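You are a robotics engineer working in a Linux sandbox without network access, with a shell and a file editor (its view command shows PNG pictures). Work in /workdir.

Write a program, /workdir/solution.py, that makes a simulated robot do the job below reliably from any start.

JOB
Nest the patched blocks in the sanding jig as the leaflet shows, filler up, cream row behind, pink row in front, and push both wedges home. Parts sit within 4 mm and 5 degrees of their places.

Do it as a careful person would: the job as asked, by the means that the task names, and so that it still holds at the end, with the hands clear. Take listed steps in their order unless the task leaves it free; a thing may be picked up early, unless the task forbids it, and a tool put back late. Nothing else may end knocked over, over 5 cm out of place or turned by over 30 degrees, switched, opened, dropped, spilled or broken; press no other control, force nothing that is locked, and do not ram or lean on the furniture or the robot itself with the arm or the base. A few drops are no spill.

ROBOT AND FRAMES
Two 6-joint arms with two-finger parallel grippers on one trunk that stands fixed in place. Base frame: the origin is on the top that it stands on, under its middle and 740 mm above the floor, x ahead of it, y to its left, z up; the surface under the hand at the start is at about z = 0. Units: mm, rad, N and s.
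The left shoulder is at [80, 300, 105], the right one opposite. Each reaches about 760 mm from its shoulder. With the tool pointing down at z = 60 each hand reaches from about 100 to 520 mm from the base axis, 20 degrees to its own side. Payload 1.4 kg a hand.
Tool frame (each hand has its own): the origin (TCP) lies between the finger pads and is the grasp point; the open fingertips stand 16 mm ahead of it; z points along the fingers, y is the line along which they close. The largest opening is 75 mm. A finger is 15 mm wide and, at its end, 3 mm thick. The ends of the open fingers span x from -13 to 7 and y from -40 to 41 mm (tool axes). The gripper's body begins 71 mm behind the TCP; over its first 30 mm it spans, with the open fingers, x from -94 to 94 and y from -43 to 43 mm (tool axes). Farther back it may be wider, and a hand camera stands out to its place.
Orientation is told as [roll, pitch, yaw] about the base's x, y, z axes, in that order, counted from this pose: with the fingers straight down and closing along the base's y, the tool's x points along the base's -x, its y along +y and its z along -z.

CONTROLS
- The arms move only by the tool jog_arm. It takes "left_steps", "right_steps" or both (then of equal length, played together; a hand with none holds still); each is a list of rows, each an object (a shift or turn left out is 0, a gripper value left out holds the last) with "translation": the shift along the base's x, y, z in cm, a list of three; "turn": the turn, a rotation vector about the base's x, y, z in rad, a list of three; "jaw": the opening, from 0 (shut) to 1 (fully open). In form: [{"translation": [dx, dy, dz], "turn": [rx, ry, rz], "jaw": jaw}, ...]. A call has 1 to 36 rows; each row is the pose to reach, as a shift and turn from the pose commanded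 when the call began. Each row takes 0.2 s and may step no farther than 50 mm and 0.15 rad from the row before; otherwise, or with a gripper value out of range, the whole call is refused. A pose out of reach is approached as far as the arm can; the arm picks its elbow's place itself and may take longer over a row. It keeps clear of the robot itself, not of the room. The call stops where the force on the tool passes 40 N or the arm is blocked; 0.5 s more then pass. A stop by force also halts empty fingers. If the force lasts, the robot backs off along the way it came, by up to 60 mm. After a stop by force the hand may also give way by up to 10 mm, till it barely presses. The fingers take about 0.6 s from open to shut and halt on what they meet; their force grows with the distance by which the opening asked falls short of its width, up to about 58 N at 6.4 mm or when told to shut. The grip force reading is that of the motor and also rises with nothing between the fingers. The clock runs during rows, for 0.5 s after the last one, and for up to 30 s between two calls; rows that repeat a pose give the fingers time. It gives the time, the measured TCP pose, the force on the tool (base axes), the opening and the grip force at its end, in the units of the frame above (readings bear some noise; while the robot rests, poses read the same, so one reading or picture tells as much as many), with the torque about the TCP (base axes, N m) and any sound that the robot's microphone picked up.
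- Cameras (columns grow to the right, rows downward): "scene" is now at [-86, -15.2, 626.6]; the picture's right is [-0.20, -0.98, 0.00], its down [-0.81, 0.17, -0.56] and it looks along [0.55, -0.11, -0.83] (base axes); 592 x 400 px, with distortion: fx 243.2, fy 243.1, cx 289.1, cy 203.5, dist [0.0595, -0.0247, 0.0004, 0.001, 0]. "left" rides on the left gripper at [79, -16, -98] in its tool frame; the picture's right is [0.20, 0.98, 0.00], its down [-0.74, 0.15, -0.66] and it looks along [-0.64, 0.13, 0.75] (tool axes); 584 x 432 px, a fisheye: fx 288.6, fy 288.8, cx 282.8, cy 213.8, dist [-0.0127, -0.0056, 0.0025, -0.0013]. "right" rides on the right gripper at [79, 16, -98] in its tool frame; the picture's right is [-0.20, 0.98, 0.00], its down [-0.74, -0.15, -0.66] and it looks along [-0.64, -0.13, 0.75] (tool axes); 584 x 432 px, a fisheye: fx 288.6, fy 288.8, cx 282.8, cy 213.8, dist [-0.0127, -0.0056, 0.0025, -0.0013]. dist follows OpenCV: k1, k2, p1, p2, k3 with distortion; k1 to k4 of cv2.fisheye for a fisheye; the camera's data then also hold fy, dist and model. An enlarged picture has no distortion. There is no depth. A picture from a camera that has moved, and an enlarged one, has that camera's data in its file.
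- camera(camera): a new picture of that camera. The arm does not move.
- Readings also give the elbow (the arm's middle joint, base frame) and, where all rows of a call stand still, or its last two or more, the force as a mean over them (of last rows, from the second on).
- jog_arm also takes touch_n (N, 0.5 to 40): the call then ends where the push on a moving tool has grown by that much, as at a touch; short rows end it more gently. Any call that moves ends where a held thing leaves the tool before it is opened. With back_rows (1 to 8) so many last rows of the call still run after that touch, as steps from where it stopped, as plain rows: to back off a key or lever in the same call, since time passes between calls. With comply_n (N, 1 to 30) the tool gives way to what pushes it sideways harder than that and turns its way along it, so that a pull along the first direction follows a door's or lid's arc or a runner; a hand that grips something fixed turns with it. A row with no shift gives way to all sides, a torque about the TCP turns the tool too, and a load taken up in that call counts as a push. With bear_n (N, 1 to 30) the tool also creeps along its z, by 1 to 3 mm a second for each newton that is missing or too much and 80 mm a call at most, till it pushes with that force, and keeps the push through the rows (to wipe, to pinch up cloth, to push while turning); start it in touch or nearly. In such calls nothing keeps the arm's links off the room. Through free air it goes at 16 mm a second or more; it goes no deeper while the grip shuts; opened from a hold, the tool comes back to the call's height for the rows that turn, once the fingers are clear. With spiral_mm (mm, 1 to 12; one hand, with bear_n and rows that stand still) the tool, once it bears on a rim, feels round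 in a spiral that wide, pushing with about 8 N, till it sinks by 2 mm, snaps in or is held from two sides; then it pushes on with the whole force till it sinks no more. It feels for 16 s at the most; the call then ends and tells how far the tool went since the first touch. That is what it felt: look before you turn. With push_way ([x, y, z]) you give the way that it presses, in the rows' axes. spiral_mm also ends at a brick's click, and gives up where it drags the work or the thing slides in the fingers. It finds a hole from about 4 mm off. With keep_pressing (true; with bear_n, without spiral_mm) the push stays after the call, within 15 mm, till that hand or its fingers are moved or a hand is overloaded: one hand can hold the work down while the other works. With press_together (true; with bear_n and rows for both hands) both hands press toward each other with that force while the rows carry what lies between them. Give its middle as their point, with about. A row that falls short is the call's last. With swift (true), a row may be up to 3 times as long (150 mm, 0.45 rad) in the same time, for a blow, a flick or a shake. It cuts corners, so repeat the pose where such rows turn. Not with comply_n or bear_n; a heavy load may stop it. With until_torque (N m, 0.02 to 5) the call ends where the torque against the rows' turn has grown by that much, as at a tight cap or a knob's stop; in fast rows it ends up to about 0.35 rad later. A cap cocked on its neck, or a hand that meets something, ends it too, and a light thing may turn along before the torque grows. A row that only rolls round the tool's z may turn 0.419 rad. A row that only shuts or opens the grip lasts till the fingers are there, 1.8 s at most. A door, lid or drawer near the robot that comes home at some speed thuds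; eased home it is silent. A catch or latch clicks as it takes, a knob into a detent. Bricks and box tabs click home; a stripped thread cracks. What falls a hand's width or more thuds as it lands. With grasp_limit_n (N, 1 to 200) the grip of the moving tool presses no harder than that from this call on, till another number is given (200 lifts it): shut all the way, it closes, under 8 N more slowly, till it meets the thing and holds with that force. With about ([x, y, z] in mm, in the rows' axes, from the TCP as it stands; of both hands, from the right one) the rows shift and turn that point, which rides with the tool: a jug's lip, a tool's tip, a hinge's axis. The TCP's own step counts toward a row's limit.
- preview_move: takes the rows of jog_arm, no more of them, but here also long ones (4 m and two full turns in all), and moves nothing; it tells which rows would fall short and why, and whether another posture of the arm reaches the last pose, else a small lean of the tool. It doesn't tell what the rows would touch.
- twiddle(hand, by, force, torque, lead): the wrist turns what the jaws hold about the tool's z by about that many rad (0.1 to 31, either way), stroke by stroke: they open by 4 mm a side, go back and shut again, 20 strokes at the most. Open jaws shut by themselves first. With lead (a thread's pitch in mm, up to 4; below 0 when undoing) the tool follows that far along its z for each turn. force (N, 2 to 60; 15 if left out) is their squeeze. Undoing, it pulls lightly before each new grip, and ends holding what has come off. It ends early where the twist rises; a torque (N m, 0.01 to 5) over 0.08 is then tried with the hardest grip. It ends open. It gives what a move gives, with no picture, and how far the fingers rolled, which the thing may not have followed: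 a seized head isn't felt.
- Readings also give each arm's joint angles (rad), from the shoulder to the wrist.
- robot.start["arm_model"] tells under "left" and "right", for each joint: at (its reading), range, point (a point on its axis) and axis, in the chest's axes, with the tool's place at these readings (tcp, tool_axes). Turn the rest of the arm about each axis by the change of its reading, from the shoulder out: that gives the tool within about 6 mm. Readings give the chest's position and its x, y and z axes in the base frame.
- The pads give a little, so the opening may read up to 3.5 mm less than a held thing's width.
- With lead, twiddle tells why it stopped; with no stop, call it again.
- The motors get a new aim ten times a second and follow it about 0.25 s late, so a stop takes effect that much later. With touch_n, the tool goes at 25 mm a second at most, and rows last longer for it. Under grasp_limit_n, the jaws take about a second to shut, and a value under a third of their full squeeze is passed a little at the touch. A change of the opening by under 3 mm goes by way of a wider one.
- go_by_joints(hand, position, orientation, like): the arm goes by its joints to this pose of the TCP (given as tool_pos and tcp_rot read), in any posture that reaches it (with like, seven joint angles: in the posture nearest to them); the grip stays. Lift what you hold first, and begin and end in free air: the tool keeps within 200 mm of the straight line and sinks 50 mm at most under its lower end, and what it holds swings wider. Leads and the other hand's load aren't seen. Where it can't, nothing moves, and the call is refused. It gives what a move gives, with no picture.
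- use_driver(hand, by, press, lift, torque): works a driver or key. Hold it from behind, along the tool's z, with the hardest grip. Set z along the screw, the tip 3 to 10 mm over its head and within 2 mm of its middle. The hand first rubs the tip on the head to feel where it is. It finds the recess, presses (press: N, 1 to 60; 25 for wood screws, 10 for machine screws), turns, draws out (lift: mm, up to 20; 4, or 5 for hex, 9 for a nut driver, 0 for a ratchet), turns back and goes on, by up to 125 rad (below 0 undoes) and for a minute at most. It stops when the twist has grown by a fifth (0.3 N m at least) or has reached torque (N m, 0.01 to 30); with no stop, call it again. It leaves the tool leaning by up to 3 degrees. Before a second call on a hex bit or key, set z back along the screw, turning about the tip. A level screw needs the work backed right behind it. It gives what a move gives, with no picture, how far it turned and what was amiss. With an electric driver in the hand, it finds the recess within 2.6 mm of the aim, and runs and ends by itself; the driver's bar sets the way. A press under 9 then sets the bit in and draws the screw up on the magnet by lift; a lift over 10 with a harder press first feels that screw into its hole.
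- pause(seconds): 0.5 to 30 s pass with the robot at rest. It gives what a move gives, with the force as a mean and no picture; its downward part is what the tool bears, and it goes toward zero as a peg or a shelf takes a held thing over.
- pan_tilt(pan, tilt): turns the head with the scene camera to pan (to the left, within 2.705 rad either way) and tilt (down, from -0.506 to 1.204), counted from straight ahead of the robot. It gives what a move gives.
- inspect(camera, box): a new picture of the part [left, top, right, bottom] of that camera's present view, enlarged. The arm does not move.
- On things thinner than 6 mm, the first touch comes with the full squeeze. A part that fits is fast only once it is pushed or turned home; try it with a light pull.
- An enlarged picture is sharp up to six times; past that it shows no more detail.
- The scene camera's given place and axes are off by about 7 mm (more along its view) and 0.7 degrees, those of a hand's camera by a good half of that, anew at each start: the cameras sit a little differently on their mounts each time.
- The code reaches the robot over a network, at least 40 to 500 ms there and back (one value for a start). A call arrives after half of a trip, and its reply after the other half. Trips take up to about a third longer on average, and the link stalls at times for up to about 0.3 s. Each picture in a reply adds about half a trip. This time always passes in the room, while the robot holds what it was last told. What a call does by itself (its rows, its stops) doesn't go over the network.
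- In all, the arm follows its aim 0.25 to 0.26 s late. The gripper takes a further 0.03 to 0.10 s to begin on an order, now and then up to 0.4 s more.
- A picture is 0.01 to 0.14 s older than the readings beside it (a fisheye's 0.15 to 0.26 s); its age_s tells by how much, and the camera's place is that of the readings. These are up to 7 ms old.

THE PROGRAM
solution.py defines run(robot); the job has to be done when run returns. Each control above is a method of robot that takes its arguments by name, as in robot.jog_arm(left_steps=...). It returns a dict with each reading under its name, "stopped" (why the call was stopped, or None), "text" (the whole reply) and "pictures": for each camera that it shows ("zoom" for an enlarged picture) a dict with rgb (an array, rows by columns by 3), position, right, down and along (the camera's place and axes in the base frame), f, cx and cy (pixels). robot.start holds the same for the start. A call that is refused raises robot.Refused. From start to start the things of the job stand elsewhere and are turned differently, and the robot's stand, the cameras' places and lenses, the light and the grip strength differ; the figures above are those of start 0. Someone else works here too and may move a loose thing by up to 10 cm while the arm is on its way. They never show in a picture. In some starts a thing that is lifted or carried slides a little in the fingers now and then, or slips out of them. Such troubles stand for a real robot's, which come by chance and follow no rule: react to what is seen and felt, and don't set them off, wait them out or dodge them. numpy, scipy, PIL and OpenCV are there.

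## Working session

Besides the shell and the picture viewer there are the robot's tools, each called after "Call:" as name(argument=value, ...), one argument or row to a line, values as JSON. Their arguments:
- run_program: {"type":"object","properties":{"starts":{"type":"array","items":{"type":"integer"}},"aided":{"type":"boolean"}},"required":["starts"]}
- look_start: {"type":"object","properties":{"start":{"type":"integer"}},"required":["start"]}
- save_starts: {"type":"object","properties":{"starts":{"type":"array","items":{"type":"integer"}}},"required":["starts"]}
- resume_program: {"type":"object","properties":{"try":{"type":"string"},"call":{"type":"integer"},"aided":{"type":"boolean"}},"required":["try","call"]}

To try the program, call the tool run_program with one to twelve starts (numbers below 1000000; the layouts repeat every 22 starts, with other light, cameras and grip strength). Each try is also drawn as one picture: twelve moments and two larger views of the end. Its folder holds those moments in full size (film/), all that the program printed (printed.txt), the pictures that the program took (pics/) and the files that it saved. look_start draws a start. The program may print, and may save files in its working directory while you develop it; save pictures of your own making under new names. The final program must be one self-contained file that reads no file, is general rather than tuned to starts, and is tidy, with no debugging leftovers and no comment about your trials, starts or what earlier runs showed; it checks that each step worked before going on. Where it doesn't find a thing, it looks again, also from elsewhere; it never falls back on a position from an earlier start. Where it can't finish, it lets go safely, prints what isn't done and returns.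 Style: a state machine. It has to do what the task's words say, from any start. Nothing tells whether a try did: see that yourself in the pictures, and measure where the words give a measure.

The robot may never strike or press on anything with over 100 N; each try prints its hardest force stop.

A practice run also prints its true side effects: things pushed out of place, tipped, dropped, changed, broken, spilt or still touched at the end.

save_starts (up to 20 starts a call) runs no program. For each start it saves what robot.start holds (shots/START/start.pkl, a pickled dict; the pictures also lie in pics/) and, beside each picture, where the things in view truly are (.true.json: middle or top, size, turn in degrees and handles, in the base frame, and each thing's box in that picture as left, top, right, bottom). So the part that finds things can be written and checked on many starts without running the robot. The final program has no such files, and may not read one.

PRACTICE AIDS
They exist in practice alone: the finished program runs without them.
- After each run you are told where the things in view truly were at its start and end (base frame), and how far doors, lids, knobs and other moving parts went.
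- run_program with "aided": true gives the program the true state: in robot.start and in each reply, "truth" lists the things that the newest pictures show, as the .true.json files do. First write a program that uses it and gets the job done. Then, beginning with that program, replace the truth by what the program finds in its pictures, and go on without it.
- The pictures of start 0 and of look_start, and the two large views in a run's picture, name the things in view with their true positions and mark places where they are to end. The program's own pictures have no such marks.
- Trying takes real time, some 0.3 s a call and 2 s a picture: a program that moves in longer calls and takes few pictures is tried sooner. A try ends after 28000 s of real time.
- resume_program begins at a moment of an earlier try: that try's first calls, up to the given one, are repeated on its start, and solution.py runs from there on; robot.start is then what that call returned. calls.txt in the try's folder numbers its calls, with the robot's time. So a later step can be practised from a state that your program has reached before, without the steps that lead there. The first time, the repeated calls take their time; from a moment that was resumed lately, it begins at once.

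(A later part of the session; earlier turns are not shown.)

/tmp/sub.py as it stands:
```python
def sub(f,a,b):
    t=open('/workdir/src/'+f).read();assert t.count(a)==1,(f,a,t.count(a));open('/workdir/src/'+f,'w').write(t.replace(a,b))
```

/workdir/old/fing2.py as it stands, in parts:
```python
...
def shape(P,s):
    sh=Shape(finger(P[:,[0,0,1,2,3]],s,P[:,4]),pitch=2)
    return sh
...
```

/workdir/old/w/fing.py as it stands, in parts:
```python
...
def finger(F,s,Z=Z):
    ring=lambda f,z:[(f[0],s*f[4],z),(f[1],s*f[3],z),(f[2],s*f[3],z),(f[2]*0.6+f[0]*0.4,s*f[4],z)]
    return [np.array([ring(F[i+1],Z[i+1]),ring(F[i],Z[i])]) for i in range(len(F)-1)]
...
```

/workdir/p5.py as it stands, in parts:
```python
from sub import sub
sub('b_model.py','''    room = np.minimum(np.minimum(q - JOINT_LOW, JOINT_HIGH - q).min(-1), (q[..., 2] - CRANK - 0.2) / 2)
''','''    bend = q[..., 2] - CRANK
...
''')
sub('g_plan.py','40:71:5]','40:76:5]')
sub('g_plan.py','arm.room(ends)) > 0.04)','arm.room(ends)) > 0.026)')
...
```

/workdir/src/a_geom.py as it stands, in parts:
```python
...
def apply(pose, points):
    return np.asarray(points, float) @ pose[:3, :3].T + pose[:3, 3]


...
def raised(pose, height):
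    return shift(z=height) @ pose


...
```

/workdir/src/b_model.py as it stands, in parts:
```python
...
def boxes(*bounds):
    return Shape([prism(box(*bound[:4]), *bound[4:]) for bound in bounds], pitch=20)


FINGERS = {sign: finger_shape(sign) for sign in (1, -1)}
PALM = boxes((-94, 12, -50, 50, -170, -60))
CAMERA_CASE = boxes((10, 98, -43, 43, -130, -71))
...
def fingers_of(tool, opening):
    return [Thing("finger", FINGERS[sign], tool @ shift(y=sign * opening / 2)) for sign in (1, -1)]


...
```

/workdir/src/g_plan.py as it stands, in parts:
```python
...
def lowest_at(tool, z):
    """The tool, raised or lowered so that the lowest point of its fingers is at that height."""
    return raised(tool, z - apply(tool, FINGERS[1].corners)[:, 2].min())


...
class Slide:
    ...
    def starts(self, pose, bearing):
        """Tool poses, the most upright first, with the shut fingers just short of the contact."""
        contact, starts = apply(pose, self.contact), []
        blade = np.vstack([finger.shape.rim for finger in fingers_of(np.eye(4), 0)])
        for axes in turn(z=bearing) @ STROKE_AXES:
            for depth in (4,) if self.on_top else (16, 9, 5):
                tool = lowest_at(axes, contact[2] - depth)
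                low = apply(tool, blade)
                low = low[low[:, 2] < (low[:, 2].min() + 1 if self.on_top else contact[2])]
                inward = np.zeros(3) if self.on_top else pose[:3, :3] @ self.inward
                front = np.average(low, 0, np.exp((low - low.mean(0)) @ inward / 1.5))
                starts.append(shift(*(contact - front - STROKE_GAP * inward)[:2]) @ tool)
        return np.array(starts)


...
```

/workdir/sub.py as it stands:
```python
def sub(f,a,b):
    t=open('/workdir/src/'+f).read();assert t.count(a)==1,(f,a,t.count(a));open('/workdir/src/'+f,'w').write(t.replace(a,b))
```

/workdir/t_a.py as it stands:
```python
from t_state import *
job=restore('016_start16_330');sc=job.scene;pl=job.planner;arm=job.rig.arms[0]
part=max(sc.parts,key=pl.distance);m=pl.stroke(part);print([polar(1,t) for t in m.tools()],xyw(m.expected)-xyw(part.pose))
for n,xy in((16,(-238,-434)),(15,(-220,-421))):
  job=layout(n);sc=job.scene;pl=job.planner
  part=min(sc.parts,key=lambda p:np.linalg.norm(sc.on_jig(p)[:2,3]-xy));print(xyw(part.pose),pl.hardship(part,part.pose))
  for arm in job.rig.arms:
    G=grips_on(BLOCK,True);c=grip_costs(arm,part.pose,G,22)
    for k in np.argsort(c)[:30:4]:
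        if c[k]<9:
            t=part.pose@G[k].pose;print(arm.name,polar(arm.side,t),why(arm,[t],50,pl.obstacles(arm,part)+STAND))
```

```bash
cd /workdir && cat > p6.py <<'E'
from sub import sub
sub('b_model.py','PALM = boxes((-94, 12, -50, 50, -170, -60))','PALM = boxes((-94, 12, -43, 43, -101, -60), (-94, 12, -50, 50, -170, -101))')
sub('g_plan.py','''        blade = np.vstack([finger.shape.rim for finger in fingers_of(np.eye(4), 0)])
''','''        blade = np.vstack([finger.rim[finger.rim[:, 2] > -12] for finger in FINGERS.values()])
''')
sub('g_plan.py','''                tool = lowest_at(axes, contact[2] - depth)
''','''                tool = raised(axes, contact[2] - depth - apply(axes, blade)[:, 2].min())
''')
E
python3 p6.py; python3 t_a.py
```

```text
[array([  0.06, 738.65,  67.91,   1.58,  -1.31,   0.  ]), array([  0.06, 738.65,  32.91,   1.58,  -1.31,   0.  ]), array([  0.04, 754.98,  32.91,   1.59,  -1.31,   0.  ])] [11.12 -2.97 17.31]
[ 49.77 -79.86  43.59] 38.456745808162516
left [ -1.59 378.2   31.45  -0.79   0.    -0.09] ['room 0.51', 'finger-mast -4.0', 'palm-mast -2.0', 'link2-mast -28.7', 'link3-mast -14.0', 'self 20.0']
left [ -1.59 376.78  31.98  -0.79  -0.    -0.26] ['room 0.63', 'finger-mast -3.9', 'palm-mast -2.0', 'link2-mast -12.0', 'link3-mast -10.7', 'self 20.0']
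left [ -1.58 374.86  31.81  -0.8   -0.    -0.52] ['room 0.75', 'finger-mast -3.4', 'palm-mast -1.5', 'camera-pink 13.3', 'link2-mast 15.7', 'link3-mast 13.6', 'self 20.0']
left [ -1.58 372.87  29.8   -0.8   -0.    -0.87] ['room 0.82', 'finger-mast -0.6', 'palm-mast 6.0', 'camera-pink -11.4', 'camera-table 0.4', 'self 20.0']
right [  1.62 219.4   31.    -0.86   0.     0.  ] ['room 0.60', 'finger-mast -3.1', 'palm-mast -1.2', 'camera-mast 5.1', 'link2-mast 16.5', 'link3-mast 15.4', 'self 20.0']
right [  1.62 220.78  31.63  -0.85   0.     0.17] ['room 0.50', 'finger-mast -2.5', 'palm-mast 2.3', 'camera-mast 5.0', 'self 20.0']
right [  1.61 222.15  31.76  -0.85   0.     0.35] ['room 0.39', 'finger-mast 2.1', 'palm-mast 11.2', 'camera-mast 5.0', 'self 20.0']
right [  1.63 217.97  31.64   2.27   0.     0.44] ['room 0.29', 'finger-mast -4.0', 'palm-mast -2.0', 'camera-mast 5.1', 'self 20.0']
right [  1.63 217.33  31.38   2.27  -0.     0.52] ['room 0.36', 'finger-mast -3.9', 'palm-mast -1.9', 'camera-mast 5.0', 'self 20.0']
right [  1.65 214.68  31.05  -0.89  -0.    -0.7 ] ['room 0.49', 'finger-mast -4.0', 'palm-mast -1.9', 'camera-mast 12.5', 'link3-mast 11.1', 'self 20.0']
right [  1.64 215.59  29.88   2.26   0.     0.79] ['room 0.36', 'finger-mast -4.0', 'palm-table 5.8', 'palm-mast 5.1', 'palm-plinth 13.8', 'camera-mast 5.0', 'self 20.0']
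[  58.99  -78.94 -112.11] 35.31121231997932
left [ -1.57 376.58  31.45  -0.39  -0.    -0.09] ['room 0.52', 'finger-mast 1.2', 'palm-mast 3.6', 'camera-mast 10.0', 'link2-mast -15.5', 'link3-mast 1.5', 'self 20.0']
left [ -1.57 378.52  31.38  -0.38  -0.     0.09] ['room 0.28', 'finger-mast 5.4', 'palm-mast 7.5', 'camera-mast 9.8', 'link1-mast -4.1', 'link2-mast -26.5', 'link3-mast 17.7', 'self 20.0']
left [ -1.57 379.5   31.63  -0.38  -0.     0.17] ['room 0.15', 'finger-mast 7.2', 'palm-mast 11.4', 'camera-mast 9.8', 'link1-mast -19.5', 'link2-mast -30.1', 'self 20.0']
left [ -1.56 369.54  29.8   -0.39   0.    -0.87] ['room 0.63', 'finger-mast 1.0', 'palm-mast 4.1', 'camera-cream -10.5', 'camera-pink -9.7', 'camera-table 0.4', 'self 20.0']
right [  1.58 219.68  31.    -0.39   0.     0.  ] ['room 0.60', 'finger-mast 1.2', 'palm-mast 3.5', 'link2-mast 9.5', 'link3-mast 7.8', 'self 20.0']
right [  1.57 221.63  31.63  -0.39  -0.     0.17] ['room 0.46', 'finger-mast 0.9', 'palm-mast 2.9', 'camera-mast 10.2', 'link3-mast 16.8', 'self 20.0']
right [  1.57 223.56  31.76  -0.39   0.     0.35] ['room 0.31', 'finger-mast 0.8', 'palm-mast 4.0', 'camera-mast 9.7', 'self 20.0']
right [  1.59 213.59  31.49  -0.4   -0.    -0.61] ['room 0.40', 'finger-mast 1.2', 'palm-mast 4.6', 'self 7.0']
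right [  1.59 211.71  29.8   -0.41  -0.    -0.87] ['room 0.19', 'finger-mast 8.6', 'palm-mast 13.7', 'camera-table 0.4', 'camera-plinth -0.4', 'self 3.0']
```

```bash
cd /workdir && ls && wc -l src/*.py && cat src/a_geom.py src/b_model.py
```

```text
back0.pkl
build.py
data0.py
devbase.py
devhead.py
dv.py
held.pkl
kin.py
kin0.py
lay
loc0.pkl
loc1.pkl
mont.py
old
p1.py
p2.py
p3.py
p4.py
p5.py
p6.py
pics
runs
shots
solution.py
src
st
start0
sub.py
t0.py
t_a.py
t_aim.py
t_back.py
t_back2.py
t_back3.py
t_canput.py
t_drop.py
t_ends.py
t_heldb.py
t_helddump.py
t_jig.py
t_kin.py
t_lag.py
t_lays.py
t_loc.py
t_locb.py
t_locdump.py
t_plan.py
t_probe.py
t_probe2.py
t_prof.py
t_reach.py
t_route.py
t_seat.py
t_sh.py
t_short.py
t_show.py
t_state.py
t_stop.py
t_stroke.py
t_sv.py
t_top.py
v
vis0.py
   252 src/a_geom.py
   178 src/b_model.py
   229 src/c_view.py
   153 src/d_find.py
   270 src/e_arm.py
   297 src/f_scene.py
   531 src/g_plan.py
   354 src/h_job.py
    11 src/z_collect.py
    20 src/z_probe.py
  2295 total
import re
from contextlib import suppress
from functools import cache, cached_property
from itertools import product

import cv2
import numpy as np
from scipy.optimize import linear_sum_assignment
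from scipy.spatial import ConvexHull
from scipy.spatial.transform import Rotation

DEG = np.pi / 180


# ---------------------------------------------------------------- poses (4 x 4, mm)

def shift(x=0.0, y=0.0, z=0.0):
    pose = np.eye(4)
    pose[:3, 3] = x, y, z
    return pose


def turn(x=0.0, y=0.0, z=0.0):
    """The turn by the rotation vector (x, y, z)."""
    pose = np.eye(4)
    pose[:3, :3] = cv2.Rodrigues(np.array([x, y, z], float))[0]
    return pose


def planar(x, y, yaw, z=0.0):
    return shift(x, y, z) @ turn(z=yaw)


def inverse(pose):
    back = np.eye(4)
    back[:3, :3] = pose[:3, :3].T
    back[:3, 3] = -pose[:3, :3].T @ pose[:3, 3]
    return back


def apply(pose, points):
    return np.asarray(points, float) @ pose[:3, :3].T + pose[:3, 3]


def swept(poses, points):
    """The points at each of many poses, all in one list."""
    poses = np.asarray(poses)
    return (points @ poses[:, :3, :3].transpose(0, 2, 1) + poses[:, None, :3, 3]).reshape(-1, 3)


def nudged(pose, step):
    """The pose shifted by step[:3] and turned about its own origin by step[3:] (outer axes)."""
    new = turn(*step[3:]) @ pose
    new[:3, 3] = pose[:3, 3] + step[:3]
    return new


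def step_between(old, new):
    """The step that nudges old to new."""
    rotvec = Rotation.from_matrix(new[:3, :3] @ old[:3, :3].T).as_rotvec()
    return np.r_[new[:3, 3] - old[:3, 3], rotvec]


def apart(a, b):
    """The distance and the angle between two poses."""
    step = step_between(a, b)
    return np.linalg.norm(step[:3]), np.linalg.norm(step[3:])


def lever(offset):
    """Takes a body's step at one point to its step at a point that far off."""
    matrix = np.eye(6)
    matrix[:3, 3:] = np.cross(np.eye(3), offset).T
    return matrix


def line(a, b, pitch):
    """Poses from a (left out) to b, at most pitch mm apart; a turn counts at 300 mm a radian."""
    step = step_between(a, b)
    count = int(max(np.linalg.norm(step[:3]), 300 * np.linalg.norm(step[3:])) / pitch) + 1
    return [nudged(a, step * (k + 1) / count) for k in range(count)]


def raised(pose, height):
    return shift(z=height) @ pose


def yaw_of(pose):
    return np.arctan2(pose[1, 0], pose[0, 0])


def levelled(pose, z):
    return planar(pose[0, 3], pose[1, 3], yaw_of(pose), z)


def at_most(vector, length):
    return vector * min(1.0, length / max(np.linalg.norm(vector), 1e-9))


def spread(mm_xy, mm_z, deg_tilt, deg_yaw):
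    """A covariance of pose steps."""
    return np.diag(np.square([mm_xy, mm_xy, mm_z, deg_tilt * DEG, deg_tilt * DEG, deg_yaw * DEG]) + 1e-12)


def draws(covariance, count):
    """Trial steps that cover a covariance, the first of them being none."""
    unit = np.random.default_rng(0).normal(size=(count, 6))
    unit[0] = 0
    return unit @ np.linalg.cholesky(covariance).T


def lattice(*axes):
    """All combinations of the values on the axes, one to a row."""
    return np.stack(np.meshgrid(*axes, indexing="ij"), -1).reshape(-1, len(axes)).astype(float)


# ---------------------------------------------------------------- shapes

def box(x0, x1, y0, y1):
    return [(x0, y0), (x1, y0), (x1, y1), (x0, y1)]


def prism(outline, z0, z1):
    return np.array([[(x, y, z) for x, y in outline] for z in (z0, z1)], float)


class Shape:
    """Convex solids, each a lower and an upper ring of corners, with samples along their edges.

    Plain solids have no samples. Ovals (x, y, z, long radius, short radius, yaw) are marks on top.
    """

    def __init__(self, solids, plain=(), ovals=(), pitch=2.5):
        self.solids, self.pitch = list(solids) + list(plain), pitch
        self.faces = [np.unique(ConvexHull(s.reshape(-1, 3)).equations.round(6), axis=0)
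                      for s in self.solids]
        self.corners = np.concatenate([s.reshape(-1, 3) for s in self.solids])
        self.low, self.high = self.corners.min(0), self.corners.max(0)
        self.height = self.high[2]
        self.radius = np.linalg.norm(self.corners, axis=1).max()
        rows = []
        for k, solid in enumerate(solids):
            own = np.concatenate(list(self._edges(solid, pitch)))
            for faces in self.faces[:k] + self.faces[k + 1:len(solids)]:
                own = own[(own[:, :3] @ faces[:, :3].T + faces[:, 3]).max(1) > 0.7]
            rows.append(own)
        self.rim = np.concatenate(rows)[:, :3]
        for x, y, z, a, b, yaw in ovals:
            t = np.linspace(0, 2 * np.pi, int(2 * (a + b)), endpoint=False)[:, None]
            c, s, one = np.cos(t), np.sin(t), np.ones_like(t)
            rows.append(np.hstack([apply(planar(x, y, yaw, z), np.hstack([a * c, b * s, 0 * t])),
                                   apply(turn(z=yaw), np.hstack([-a * s, b * c, 0 * t])),
                                   one * [0, 0, 1, 0, 0, 1, 0.6]]))
        self.ovals = ovals
        rows = np.concatenate(rows)
        self.points = rows[:, :3]
        self.tangents = rows[:, 3:6] / np.linalg.norm(rows[:, 3:6], axis=1, keepdims=True)
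        self.sides = rows[:, 6:12].reshape(-1, 2, 3)
        self.weights = rows[:, 12]

    @staticmethod
    def _edges(solid, pitch):
        low, high = solid
        count, middle = len(low), solid.mean((0, 1))

        def normal(a, b, on_face):
            n = np.cross(a, b)
            return n / np.linalg.norm(n) * np.sign(n @ (on_face - middle))

        walls = [normal(high[(i + 1) % count] - low[i], high[i] - low[(i + 1) % count],
                        solid[:, [i, (i + 1) % count]].mean((0, 1))) for i in range(count)]
        foot, top = (normal(r[2] - r[0], r[3] - r[1], r.mean(0)) for r in solid)
        for i in range(count):
            j = (i + 1) % count
            for a, b, n1, n2, weight in ((high[i], high[j], top, walls[i], 1.0),
                                         (low[i], high[i], walls[i - 1], walls[i], 0.7),
                                         (low[i], low[j], foot, walls[i], 0.3)):
                n = max(1, int(np.linalg.norm(b - a) / pitch))
                at = a + (b - a) * ((np.arange(n) + 0.5) / n)[:, None]
                yield np.hstack([at, np.tile(np.r_[b - a, n1, n2, weight], (n, 1))])

    @cached_property
    def skin(self):
        """Points all over the solids' faces."""
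        points = []
        for low, high in self.solids:
            lengths = np.linalg.norm([low[1] - low[0], low[3] - low[0], high[0] - low[0]], axis=1)
            shares = lattice(*[np.linspace(0, 1, int(length / max(self.pitch, 6)) + 2) for length in lengths])
            a, b, c = shares[(shares % 1 == 0).any(1)].T[..., None]
            ring = (1 - c[:, None]) * low + c[:, None] * high
            near, far = (1 - a) * ring[:, 0] + a * ring[:, 1], (1 - a) * ring[:, 3] + a * ring[:, 2]
            points.append((1 - b) * near + b * far)
        return np.concatenate(points)

    @cached_property
    def foot(self):
        """Some points along the outline, a little above what the shape stands on."""
        return self.rim[self.rim[:, 2] < self.low[2] + 0.1][::3] + [0, 0, 4]

    @cached_property
    def inside(self):
        """Points that fill the shape's section at half its height."""
        points = lattice(*[np.arange(self.low[k] + 1, self.high[k], 3) for k in (0, 1)], [self.height / 2])
        return points[self.gap(points) < 0]

    def gap(self, points):
        """A lower bound of each point's distance from the shape; below 0 inside it."""
        return np.min([(points @ f[:, :3].T + f[:, 3]).max(-1) for f in self.faces], axis=0)

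    def hides(self, eye, points):
        """Which points lie behind the shape as seen from the eye (all in the shape's frame)."""
        hidden = np.zeros(len(points), bool)
        for faces in self.faces:
            start = faces[:, :3] @ eye + faces[:, 3] + 0.2
            drop = start - (points @ faces[:, :3].T + faces[:, 3] + 0.2)
            cross = start / np.where(np.abs(drop) < 1e-9, 1e-9, drop)
            enter = np.where(drop > -1e-9, cross, 0).max(1)
            leave = np.where(drop <= -1e-9, cross, 1).min(1)
            hidden |= np.maximum(enter, 0) < np.minimum(leave, 1)
        return hidden


class Thing:
    def __init__(self, kind, shape, pose):
        self.kind, self.shape, self.pose = kind, shape, pose

    def at(self, pose):
        return Thing(self.kind, self.shape, pose)

    def skin(self):
        return apply(self.pose, self.shape.skin)

    def gap(self, points):
        return self.shape.gap(apply(inverse(self.pose), points))

    def least_gap(self, points, limit):
        """The least distance of the points from the thing, if it is under the limit."""
        local = apply(inverse(self.pose), points)
        near = local[((local > self.shape.low - limit) & (local < self.shape.high + limit)).all(1)]
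        return min(limit, self.shape.gap(near).min()) if len(near) else limit


def clearance(points, things, limit):
    """The least distance of the points from all the things, up to the limit."""
    points = points[np.argsort(points[:, 2])]
    low, high, least = points.min(0) - limit, points.max(0) + limit, limit
    for thing in things:
        corners = apply(thing.pose, thing.shape.corners)
        if (corners.max(0) > low).all() and (corners.min(0) < high).all():
            below = np.searchsorted(points[:, 2], corners[:, 2].max() + limit)
            least = min(least, thing.least_gap(points[:below], limit))
    return least
from a_geom import *


# ---------------------------------------------------------------- the parts and the jig

FOOT = 1.0      # lower edges are eased, so they show this much above what they stand on
BOARD = 18.0    # top of the jig's board
FENCE = 32.0    # top of its fence, rails, teeth and cleats

BLOCK = Shape([prism([(-41.9, -17.9), (41.9, -17.9), (7, 17.9), (-7, 17.9)], FOOT, 31)],
              ovals=[(10.5, 3, 31, 3.9, 3.9, 0), (-13, -7, 31, 6.5, 4.5, 20 * DEG)])
BAR = Shape([prism(box(-171, 171, -10, 10), FOOT, 20)], pitch=3)
WEDGE = Shape([prism([(-50, 19), (-50, 7), (34, -7), (34, 19)], FOOT, 24), prism(box(34, 50, -19, 19), FOOT, 24)])
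SHAPES = {"cream": BLOCK, "pink": BLOCK, "bar": BAR, "wedge": WEDGE}
NAMES = {"cream": "cream block", "pink": "pink block", "bar": "bar", "wedge": "wedge"}
COUNTS = {"cream": 6, "pink": 6, "bar": 2, "wedge": 2}


def jig_shape():
    """The origin lies on the table under the middle of the fence's face; x is back, y is left."""
    outlines = [box(0, 20, -190, 190), box(-107, 0, 172, 190), box(-107, 0, -190, -172)]
    for a, b in ((-2.3, -34), (-58.2, -90.1)):
        outlines += [[(a, 172), (a, 165), (b, 134.2), (b, 172)], [(a, -172), (a, -134.2), (b, -165.1), (b, -172)]]
    for left, right in ((125, 65), (-45, -105)):
        outlines.append([(-158.2, left), (-127.5, left), (-137.5, right), (-158.2, right)])
    screws = [(10.3, y) for y in (-160, 0, 160)] + [(-148, y) for y in (112, 78, -58, -92)]
    return Shape([prism(outline, BOARD + FOOT, FENCE) for outline in outlines],
                 plain=[prism(box(-185, 24, -199, 199), 0, BOARD)],
                 ovals=[(x, y, FENCE, 4, 4, 0) for x, y in screws], pitch=3)


def leaflet_shape():
    """The origin lies in the middle of the card's foot."""
    def slab(depth):
        return np.array([prism(box(0, depth, -210, 210), 0, 0)[0], prism(box(135, 137, -210, 210), 265, 265)[0]])

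    return Shape([slab(2)], plain=[slab(195)], pitch=8)


JIG, LEAFLET = jig_shape(), leaflet_shape()


class Place:
    """Where a part belongs in the jig's frame, where the hand lets go of it, and the way it is then pushed.

    The fingers hold the part aside of its middle, toward the jig's left, to stay off its neighbour.
    """

    def __init__(self, name, kind, x, y, yaw, offset=(0, 0), push=None, aside=0.0):
        self.name, self.kind, self.pose = name, kind, planar(x, y, yaw * DEG, BOARD)
        self.release, self.push, self.aside = shift(*offset) @ self.pose, push, aside * np.sign(yaw)


def row_of(kind, x, order):
    """The blocks are laid from both ends and a little outward, which leaves the last one more room."""
    joints = [k + 1 if k < order[-1] else k - 6 if k > order[-1] else 0 for k in range(6)]
    return [Place(f"{kind} block {k + 1} from the left", kind, x, 124.25 - 49.7 * k, -90 if k % 2 else 90,
                  (0, 0.4 * joints[k]), aside=-3.5 * np.sign(joints[k]) * (abs(joints[k]) > 1)) for k in order]


MIDDLE_BAR = Place("middle bar", "bar", -46, 0, 90, (-1.5, 0))
FRONT_BAR = Place("front bar", "bar", -102, 0, 90, (-11, 0), push=(1, 0))
CREAM_ROW, PINK_ROW = row_of("cream", -18, (0, 1, 5, 4, 3, 2)), row_of("pink", -74, (5, 4, 0, 1, 2, 3))
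WEDGES = [Place(f"{name} wedge", "wedge", -131, y, -90, (-9, -70), push=(0, 1))
          for name, y in (("left", 95), ("right", -75))]
PLACES = [MIDDLE_BAR] + CREAM_ROW + PINK_ROW + [FRONT_BAR] + WEDGES


# ---------------------------------------------------------------- the robot

SIDES = {"left": 1, "right": -1}
UPPER_ARM, FOREARM, CRANK, WRIST = 264.0, np.hypot(245, 60), np.arctan2(60, 245), 74.0
TCP_FROM_WRIST = np.array([44.0, 0.0, 166.25])
JOINT_LOW = np.array([-2.583, -1.536, 0.035, -1.536, 0.035, -2.059])
JOINT_HIGH = np.array([3.019, 2.059, 3.054, 1.536, 3.107, 2.059])
DOWN = np.diag([-1.0, 1.0, -1.0, 1.0])
TIP = 16.0      # the fingertips stand this far ahead of the TCP
WIDEST = 75.0


def arm_base(side):
    return np.array([60.0, 300.0 * side, 0.0])


def arm_frames(side, q):
    """The frames after each of the six joints."""
    waist = shift(*arm_base(side)) @ turn(z=-side * q[0])
    shoulder = waist @ shift(20, 0, 105) @ turn(y=q[1])
    elbow = shoulder @ shift(z=UPPER_ARM) @ turn(y=q[2])
    pitch = elbow @ shift(-60, 0, 245) @ turn(y=q[3] - np.pi)
    yaw = pitch @ shift(z=-WRIST) @ turn(x=side * (q[4] - np.pi / 2))
    return waist, shoulder, elbow, pitch, yaw, yaw @ turn(z=side * q[5])


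def joints_for(side, tools):
    """The joint angles for one or many tool poses; not a number where the arm is too short."""
    tools = np.asarray(tools)
    axes = tools[..., :3, :3] @ DOWN[:3, :3]
    wrist = tools[..., :3, 3] - tools[..., :3, :3] @ TCP_FROM_WRIST - arm_base(side)
    bearing = np.arctan2(wrist[..., 1], wrist[..., 0])
    c, s = np.cos(bearing)[..., None], np.sin(bearing)[..., None]
    ahead, across = c * axes[..., 0, :] + s * axes[..., 1, :], c * axes[..., 1, :] - s * axes[..., 0, :]
    pitch = np.arctan2(ahead[..., 2], axes[..., 2, 2])
    out = np.hypot(wrist[..., 0], wrist[..., 1]) - 20 + WRIST * np.sin(pitch)
    up = wrist[..., 2] - 105 + WRIST * np.cos(pitch)
    cosine = (out ** 2 + up ** 2 - UPPER_ARM ** 2 - FOREARM ** 2) / (2 * UPPER_ARM * FOREARM)
    bend = np.arccos(np.where(np.abs(cosine) <= 1, cosine, np.nan))
    lift = np.arctan2(out, up) - np.arctan2(FOREARM * np.sin(bend), UPPER_ARM + FOREARM * np.cos(bend))
    return np.stack([-side * bearing, lift, bend + CRANK, pitch + np.pi - lift - bend - CRANK,
                     np.pi / 2 - side * np.arcsin(np.clip(across[..., 2], -1, 1)),
                     side * np.arctan2(across[..., 0], across[..., 1])], -1)


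def room_in(q):
    """How far (rad) the joints stay from their limits and the elbow from straight; -1 out of reach."""
    bend = q[..., 2] - CRANK
    room = np.minimum(np.minimum(q - JOINT_LOW, JOINT_HIGH - q).min(-1), np.maximum(bend / 2 - 0.1, bend / 6))
    return np.nan_to_num(room, nan=-1.0)


def polar(side, tool):
    """A tool pose as bearing, radius and height from the arm's base, twist, and two parts of lean."""
    x, y, z = tool[:3, 3] - arm_base(side)
    axes = turn(z=-np.arctan2(y, x)) @ tool @ DOWN
    twist = np.arctan2(axes[1, 0] - axes[0, 1], axes[0, 0] + axes[1, 1])
    return np.r_[np.arctan2(y, x), np.hypot(x, y), z, twist, step_between(np.eye(4), turn(z=-twist) @ axes)[3:5]]


def from_polar(side, places):
    """The tool poses for one or many polar places."""
    bearing, radius, z, twist, *lean = np.asarray(places, float).T
    tools = np.zeros(bearing.shape + (4, 4)) + DOWN
    axes = Rotation.from_rotvec(np.multiply.outer(bearing + twist, [0, 0, 1])) * Rotation.from_rotvec(
        np.transpose([*lean, 0 * z]))
    tools[..., :3, :3] = axes.as_matrix() @ DOWN[:3, :3]
    tools[..., :3, 3] = arm_base(side) + np.transpose([radius * np.cos(bearing), radius * np.sin(bearing), z])
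    return tools


def finger_shape(sign):
    sections = [(5.9, -5.05, 0.1, 2.87, 16), (6, -17.5, 0.07, 5.32, 2.05),
                (6.2, -29.8, 0.9, 7.6, -11.5), (6.4, -54.65, 2.56, 18.96, -39.3)]
    rings = [[(near, sign * outer, z), (near, sign * inner, z), (far, sign * inner, z),
              (0.6 * far + 0.4 * near, sign * outer, z)] for near, far, inner, outer, z in sections]
    carriage = prism(box(-55, 7, sign * 1, sign * 27), -62, -38)
    shape = Shape([np.array([root, end]) for end, root in zip(rings, rings[1:])], plain=[carriage], pitch=2)
    shape.weights = np.where(shape.points[:, 2] > -36, 1.0, 0.0)
    return shape


def boxes(*bounds):
    return Shape([prism(box(*bound[:4]), *bound[4:]) for bound in bounds], pitch=20)


FINGERS = {sign: finger_shape(sign) for sign in (1, -1)}
PALM = boxes((-94, 12, -43, 43, -101, -60), (-94, 12, -50, 50, -170, -101))
CAMERA_CASE = boxes((10, 98, -43, 43, -130, -71))
LINKS = [boxes((-38, 48, -38, 38, 0, 135)),
         boxes((-33, 33, -36, 36, -30, 190), (-42, 42, -48, 48, 190, 303)),
         boxes((-95, 35, -44, 44, -38, 100), (-95, -25, -40, 40, 100, 275)),
         boxes((-40, 40, -42, 42, -108, 33))]
MAST = Shape([prism([(88 * np.cos(a), 88 * np.sin(a)) for a in np.arange(12) * 30 * DEG], 0, 600)], pitch=50)
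STAND = [Thing("mast", MAST, shift(-60))] + [
    Thing("plinth", boxes((-42, 42, -105, 105, 0, 8)), shift(*arm_base(side))) for side in (1, -1)]
TABLE = Thing("table", boxes((-1000, 1200, -1200, 1200, -200, 0)), np.eye(4))
WALL = boxes((325, 600, -1000, 1000, 0, 900))       # in the jig's frame


def fingers_of(tool, opening):
    return [Thing("finger", FINGERS[sign], tool @ shift(y=sign * opening / 2)) for sign in (1, -1)]


def hand_of(tool, opening):
    return fingers_of(tool, opening) + [Thing("palm", PALM, tool), Thing("camera", CAMERA_CASE, tool)]


def links_of(side, q):
    return [Thing("link", shape, frame) for shape, frame in zip(LINKS, arm_frames(side, q))]
```

```bash
cd /workdir && cat src/e_arm.py
```

```text
from d_find import *


# ---------------------------------------------------------------- the arms

class Trouble(Exception):
    """A step did not come out as planned."""


ROW_MM, ROW_RAD, ROWS = 45.0, 0.13, 36
FREE_LAG = np.array([3, 3, 5, DEG, DEG, DEG])   # a free hand rests nearer than this to its commanded pose

# What makes the true tool pose differ from the read one, as means and spreads: joint offsets,
# give under the hand's weight, the base against the scene, the tool against the wrist.
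ERROR_MEAN = np.r_[np.zeros(6), -0.004, -0.001, -0.009, -0.02, np.zeros(12)]
ERROR_SPREAD = np.r_[0.01, 0.01, 0.008, 0.02, 0.035, 0.03, 0.002, 0.003, 0.004, 0.004,
                     9, 9, 2, 0.3 * DEG, DEG, DEG, 1, 1, 2, 0.3 * DEG, 0.3 * DEG, DEG]
FIRST_DOUBT = np.diag(ERROR_SPREAD ** 2)
PLAY = spread(0.9, 0.6, 0.2, 0.2)

# How a part slides between the pads, about them and in the tool's axes: a little, and at the most.
PADS = np.array([0, 0, TIP - 4])
SLIDE = {shape: np.diag(np.square([mm, 0.5, mm, 0.7 * DEG, 1.2 * mm * DEG, 0.7 * DEG]))
         for shape, mm in ((BLOCK, 5), (WEDGE, 5), (BAR, 1.5))}
SLIDES = lattice(np.arange(-16, 17, 2), [0], np.arange(-16, 17, 2), [0], np.arange(-24, 25, 2) * DEG, [0])


def error_slopes(side, reading):
    """How each of those errors nudges the tool."""
    q = joints_for(side, reading)
    frames = arm_frames(side, np.where(np.isnan(q), [0, 1.2, CRANK, 0.5, np.pi / 2, 0], q))
    point, axes = reading[:3, 3], reading[:3, :3]
    hinges = [frame[:3, k] * sign for frame, k, sign in zip(frames, (2, 1, 1, 1, 0, 2), (-side, 1, 1, 1, side, side))]
    joints = np.array([np.r_[np.cross(hinge, point - frame[:3, 3]), hinge] for hinge, frame in zip(hinges, frames)]).T
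    load = (lever(axes @ [-25, 0, -95]) @ joints)[2, 1:5] / [300, 300, 100, 100]
    return np.hstack([joints, joints[:, 1:5] * load, lever(point - arm_base(side)), np.kron(np.eye(2), axes)])


class Rig:
    """The robot's calls; every reply brings both arms up to date."""

    def __init__(self, robot):
        self.robot = robot
        self.arms = [Arm(self, name, robot.start) for name in SIDES]

    def call(self, control, **arguments):
        try:
            reply = getattr(self.robot, control)(**arguments)
        except self.robot.Refused as refusal:
            raise Trouble(f"{control} was refused: {refusal}") from refusal
        if "left_tool_pos" in reply:
            for arm in self.arms:
                arm.note(reply)
        return reply

    def view(self, camera, box=None):
        if box is None:
            return View(self.call("camera", camera=camera)["pictures"][camera])
        return View(self.call("inspect", camera=camera, box=[int(edge) for edge in box])["pictures"]["zoom"])

    def other(self, arm):
        return self.arms[arm is self.arms[0]]

    def bodies(self):
        return [thing for arm in self.arms for thing in arm.body()]


class Arm:
    """One arm. Its poses are true ones, as far as its camera has shown how its readings err."""

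    def __init__(self, rig, name, start):
        self.rig, self.name, self.side = rig, name, SIDES[name]
        self.note(start)
        self.aim = self.reading
        self.mount = None
        self.errors, self.doubt = ERROR_MEAN, FIRST_DOUBT
        self.local_error = np.zeros(6)
        self.held = None    # the part between the fingers, posed in the tool's frame
        self.gripped = None     # that pose as the grip was planned
        self.barred = []    # tool poses at which the robot would not go on
        self.shunned = []   # tool poses at which a step failed

    def note(self, reply):
        self.reading = shift(*reply[self.name + "_tool_pos"])
        self.reading[:3, :3] = Rotation.from_euler("xyz", reply[self.name + "_tcp_rot"]).as_matrix() @ DOWN[:3, :3]
        self.opening = reply[self.name + "_opening"]

    def error_at(self, reading):
        return error_slopes(self.side, reading) @ self.errors + self.local_error

    @property
    def tool(self):
        return nudged(self.reading, self.error_at(self.reading))

    @property
    def load(self):
        """The held part, where it is now."""
        return self.held.at(self.tool @ self.held.pose)

    def lead(self, most):
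        """How far the command is ahead of the soft arm, cut to so many mm."""
        return at_most(self.aim[:3, 3] - self.reading[:3, 3], most)

    def reading_for(self, tool):
        reading = tool
        for _ in range(3):
            reading = nudged(tool, -self.error_at(reading))
        return reading

    def on_stand(self, tools):
        """One or many tool poses in the frame of the robot's stand, which differs a little from the scene's."""
        base = shift(*arm_base(self.side))
        return base @ inverse(nudged(base, self.errors[10:16])) @ tools @ inverse(nudged(np.eye(4), self.errors[16:]))

    def joints(self, tools):
        return joints_for(self.side, self.on_stand(tools))

    def room(self, tools):
        q = self.joints(np.asarray(tools))
        return np.minimum(room_in(q), room_in(q - self.errors[:6]))

    def body(self):
        return hand_of(self.tool, self.opening) + links_of(self.side, joints_for(self.side, self.reading))

    # ------------------------------------------------------------ moving

    def rows_along(self, start, path, pace):
        """Readings one row apart along the path, setting off and arriving gently."""
        poses = [start] + [self.reading_for(tool) for tool in path]
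        steps = [step_between(a, b) for a, b in zip(poses, poses[1:])]
        lengths = [max(np.linalg.norm(s[:3]) / ROW_MM, np.linalg.norm(s[3:]) / ROW_RAD) / pace + 1e-6 for s in steps]
        marks = np.r_[0, np.cumsum(lengths)]
        count = int(marks[-1] + 1.5) + (2 if marks[-1] > 1 else 0)
        speeds = np.minimum(1, np.minimum(np.arange(count) + 1, np.arange(count, 0, -1) - 0.3) / 2.5)
        rows = []
        for mark in np.cumsum(speeds) / speeds.sum() * marks[-1]:
            k = min(np.searchsorted(marks, mark) - 1, len(steps) - 1)
            rows.append(nudged(poses[k], steps[k] * (mark - marks[k]) / lengths[k]))
        return rows

    def send(self, rows, opening=None, **options):
        """Plays rows of readings. Returns why the arm was stopped, if it was."""
        while rows:
            now, rows = rows[:ROWS], rows[ROWS:]
            steps = [step_between(self.aim, row) for row in now]
            jaw = {} if opening is None else {"jaw": float(np.clip(opening / WIDEST, 0, 1))}
            steps = [{"translation": (step[:3] / 10).tolist(), "turn": step[3:].tolist(), **jaw} for step in steps]
            reply = self.rig.call("jog_arm", **{self.name + "_steps": steps}, **options)
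            trace("send", self.name, len(now), opening, options, reply["stopped"] and reply["stopped"][:60], step_between(now[-1], self.reading) * U, reply[self.name + "_wrist_force"], self.opening)  #dev
            if "out of reach" in reply["text"]:
                self.aim = self.reading
                self.barred.append(self.tool)
                raise Trouble(f"the {self.name} arm doesn't reach")
            if reply["stopped"]:
                self.aim = self.aim_after(reply["stopped"], [self.aim] + now)
                return reply["stopped"]
            self.aim = now[-1]
        return None

    def aim_after(self, stop, rows):
        """The commanded pose after a stop: on the line of the row if that is told and moves, else the reading."""
        told = re.search(r"row (\d+).*row's line", stop)
        if not told:
            return self.reading
        start, end = rows[int(told[1]) - 1], rows[int(told[1])]
        way = (end - start)[:3, 3]
        if way @ way < 1e-4:
            return self.reading
        return shift(*way * ((self.reading - end)[:3, 3] @ way) / (way @ way)) @ end

    def move(self, legs, opening=None, pace=1.0, **options):
        """Moves along legs, each a list of tool poses. Returns why the arm was stopped, if it was."""
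        rows = [self.aim]
        for leg in legs:
            rows += self.rows_along(rows[-1], leg, pace)
        return self.send(rows[1:] + rows[-1:], opening, **options)

    def go(self, legs, opening=None, pace=1.0, **options):
        """A move that should meet nothing."""
        stopped = self.move(legs, opening, pace, **options)
        if stopped:
            raise Trouble(f"the {self.name} arm was stopped: {stopped}")
        lag = step_between(self.aim, self.reading)
        if np.linalg.norm(lag[:3]) > 14:
            raise Trouble(f"the {self.name} arm is held back")
        if "touch_n" not in options:
            self.aim = nudged(self.aim, lag - np.clip(lag, -FREE_LAG, FREE_LAG))

    def set_jaw(self, opening, **options):
        return self.send([self.aim] * 3, opening, **options)

    def relax(self, opening):
        """Opens the fingers, and takes back a sideways lead that would make the freed hand jump."""
        return self.send([shift(*(self.lead(2) - self.lead(30))[:2]) @ self.aim] * 3, opening)

    # ------------------------------------------------------------ the hand's camera

    def find_mount(self):
        """Finds how the camera really sits from where it shows the fingers. Ends with them open."""
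        views, fingers = [], []
        for opening in (30, WIDEST):
            self.set_jaw(opening)
            views.append(self.rig.view(self.name))
            fingers.append(fingers_of(np.eye(4), self.opening))
        views[0].pose = told = inverse(self.reading) @ views[-1].told
        trials = np.pad(lattice(*[np.arange(-12, 12.1, 1.5)] * 3), ((0, 0), (0, 3)))
        fits = []
        for step in best_steps(views[0], fingers[0], [], np.zeros(3), trials, 3, outline_only=True):
            views[0].pose = nudged(told, -step)
            fit_camera(views, fingers, [], spread(4, 4, 0.3, 0.3), prior=told, outline_only=True)
            shares = [agreement([view], own, outline_only=True)[0] for view, own in zip(views, fingers)]
            fits.append((np.mean(shares), views[0].pose))
        share, self.mount = max(fits, key=lambda fit: fit[0])
        trace("mount", self.name, share, step_between(told, self.mount) * U)  #dev
        return share > 0.5

    def snap(self, things):
        """A picture from the hand's camera, without the hand and what it holds, whose pose is brought up to date."""
        view = self.rig.view(self.name)
        view.pose = self.mount
        view.mask_out(hand_of(np.eye(4), self.opening)[:3], 4)
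        if self.held:
            self.fit_held(view, [thing.at(inverse(self.tool) @ thing.pose) for thing in things])
            view.mask_out([self.held], 4)
        view.pose = self.tool @ self.mount
        return view

    def fit_held(self, view, others):
        """Refits the held part, starting from a pose that is square between the pads."""
        slid = step_between(self.gripped, self.held.pose) * [1, 0, 1, 0, 1, 0]
        square = self.held.at(nudged(self.gripped, slid))
        to_part = lever(square.pose[:3, 3] - PADS)
        covariance = to_part @ SLIDE[square.shape] @ to_part.T
        fitted, share, _ = refit([view], square, others, covariance, SLIDES @ to_part.T, 10, 2)
        fitted, share, _ = refit([view], fitted, others, covariance, SLIDES @ to_part.T / 2.5, 5)
        trace("held", share, step_between(self.held.pose, fitted.pose) * U, step_between(self.gripped, fitted.pose) * U)  #dev
        if share < 0.6:
            raise Trouble(f"the {self.name} hand's camera doesn't show the part in the fingers")
        self.held.pose = fitted.pose

    def locate(self, view, things, others):
        """Poses the hand's view among the things, and learns from it. Returns whether they fit.

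        Where they don't, it doubts all that it has learnt and searches more widely.
        """
        slopes = error_slopes(self.side, self.reading)
        tool = nudged(self.reading, slopes @ self.errors)
        prior = tool @ self.mount
        to_camera = lever(prior[:3, 3] - tool[:3, 3])

        def fit(doubt):
            expected = slopes @ doubt @ slopes.T + PLAY
            return *find_camera(view, things, others, prior, to_camera @ expected @ to_camera.T), doubt, expected

        best = fit(self.doubt)
        if best[0] < 0.7 and best[1] > 120:
            wide = fit(FIRST_DOUBT)
            best = wide if wide[0] > max(0.8, best[0] + 0.2) else best
        share, shown, view.pose, left, doubt, expected = best
        found = step_between(tool, view.pose @ inverse(self.mount))
        trace("locate", self.name, share, shown, found * U, "exp", np.sqrt(np.diag(expected))[:3], "left", np.sqrt(np.diag(left)) * U)  #dev
        if share < 0.5 or shown < 25:
            view.pose = self.tool @ self.mount
            return False
        to_tool = np.linalg.inv(to_camera)
        gain = doubt @ slopes.T @ np.linalg.inv(expected) * (share > 0.75)
        self.errors = self.errors + gain @ found
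        self.doubt = doubt - gain @ (expected - to_tool @ left @ to_tool.T / 2) @ gain.T
        self.local_error = found - slopes @ gain @ found
        return True
```

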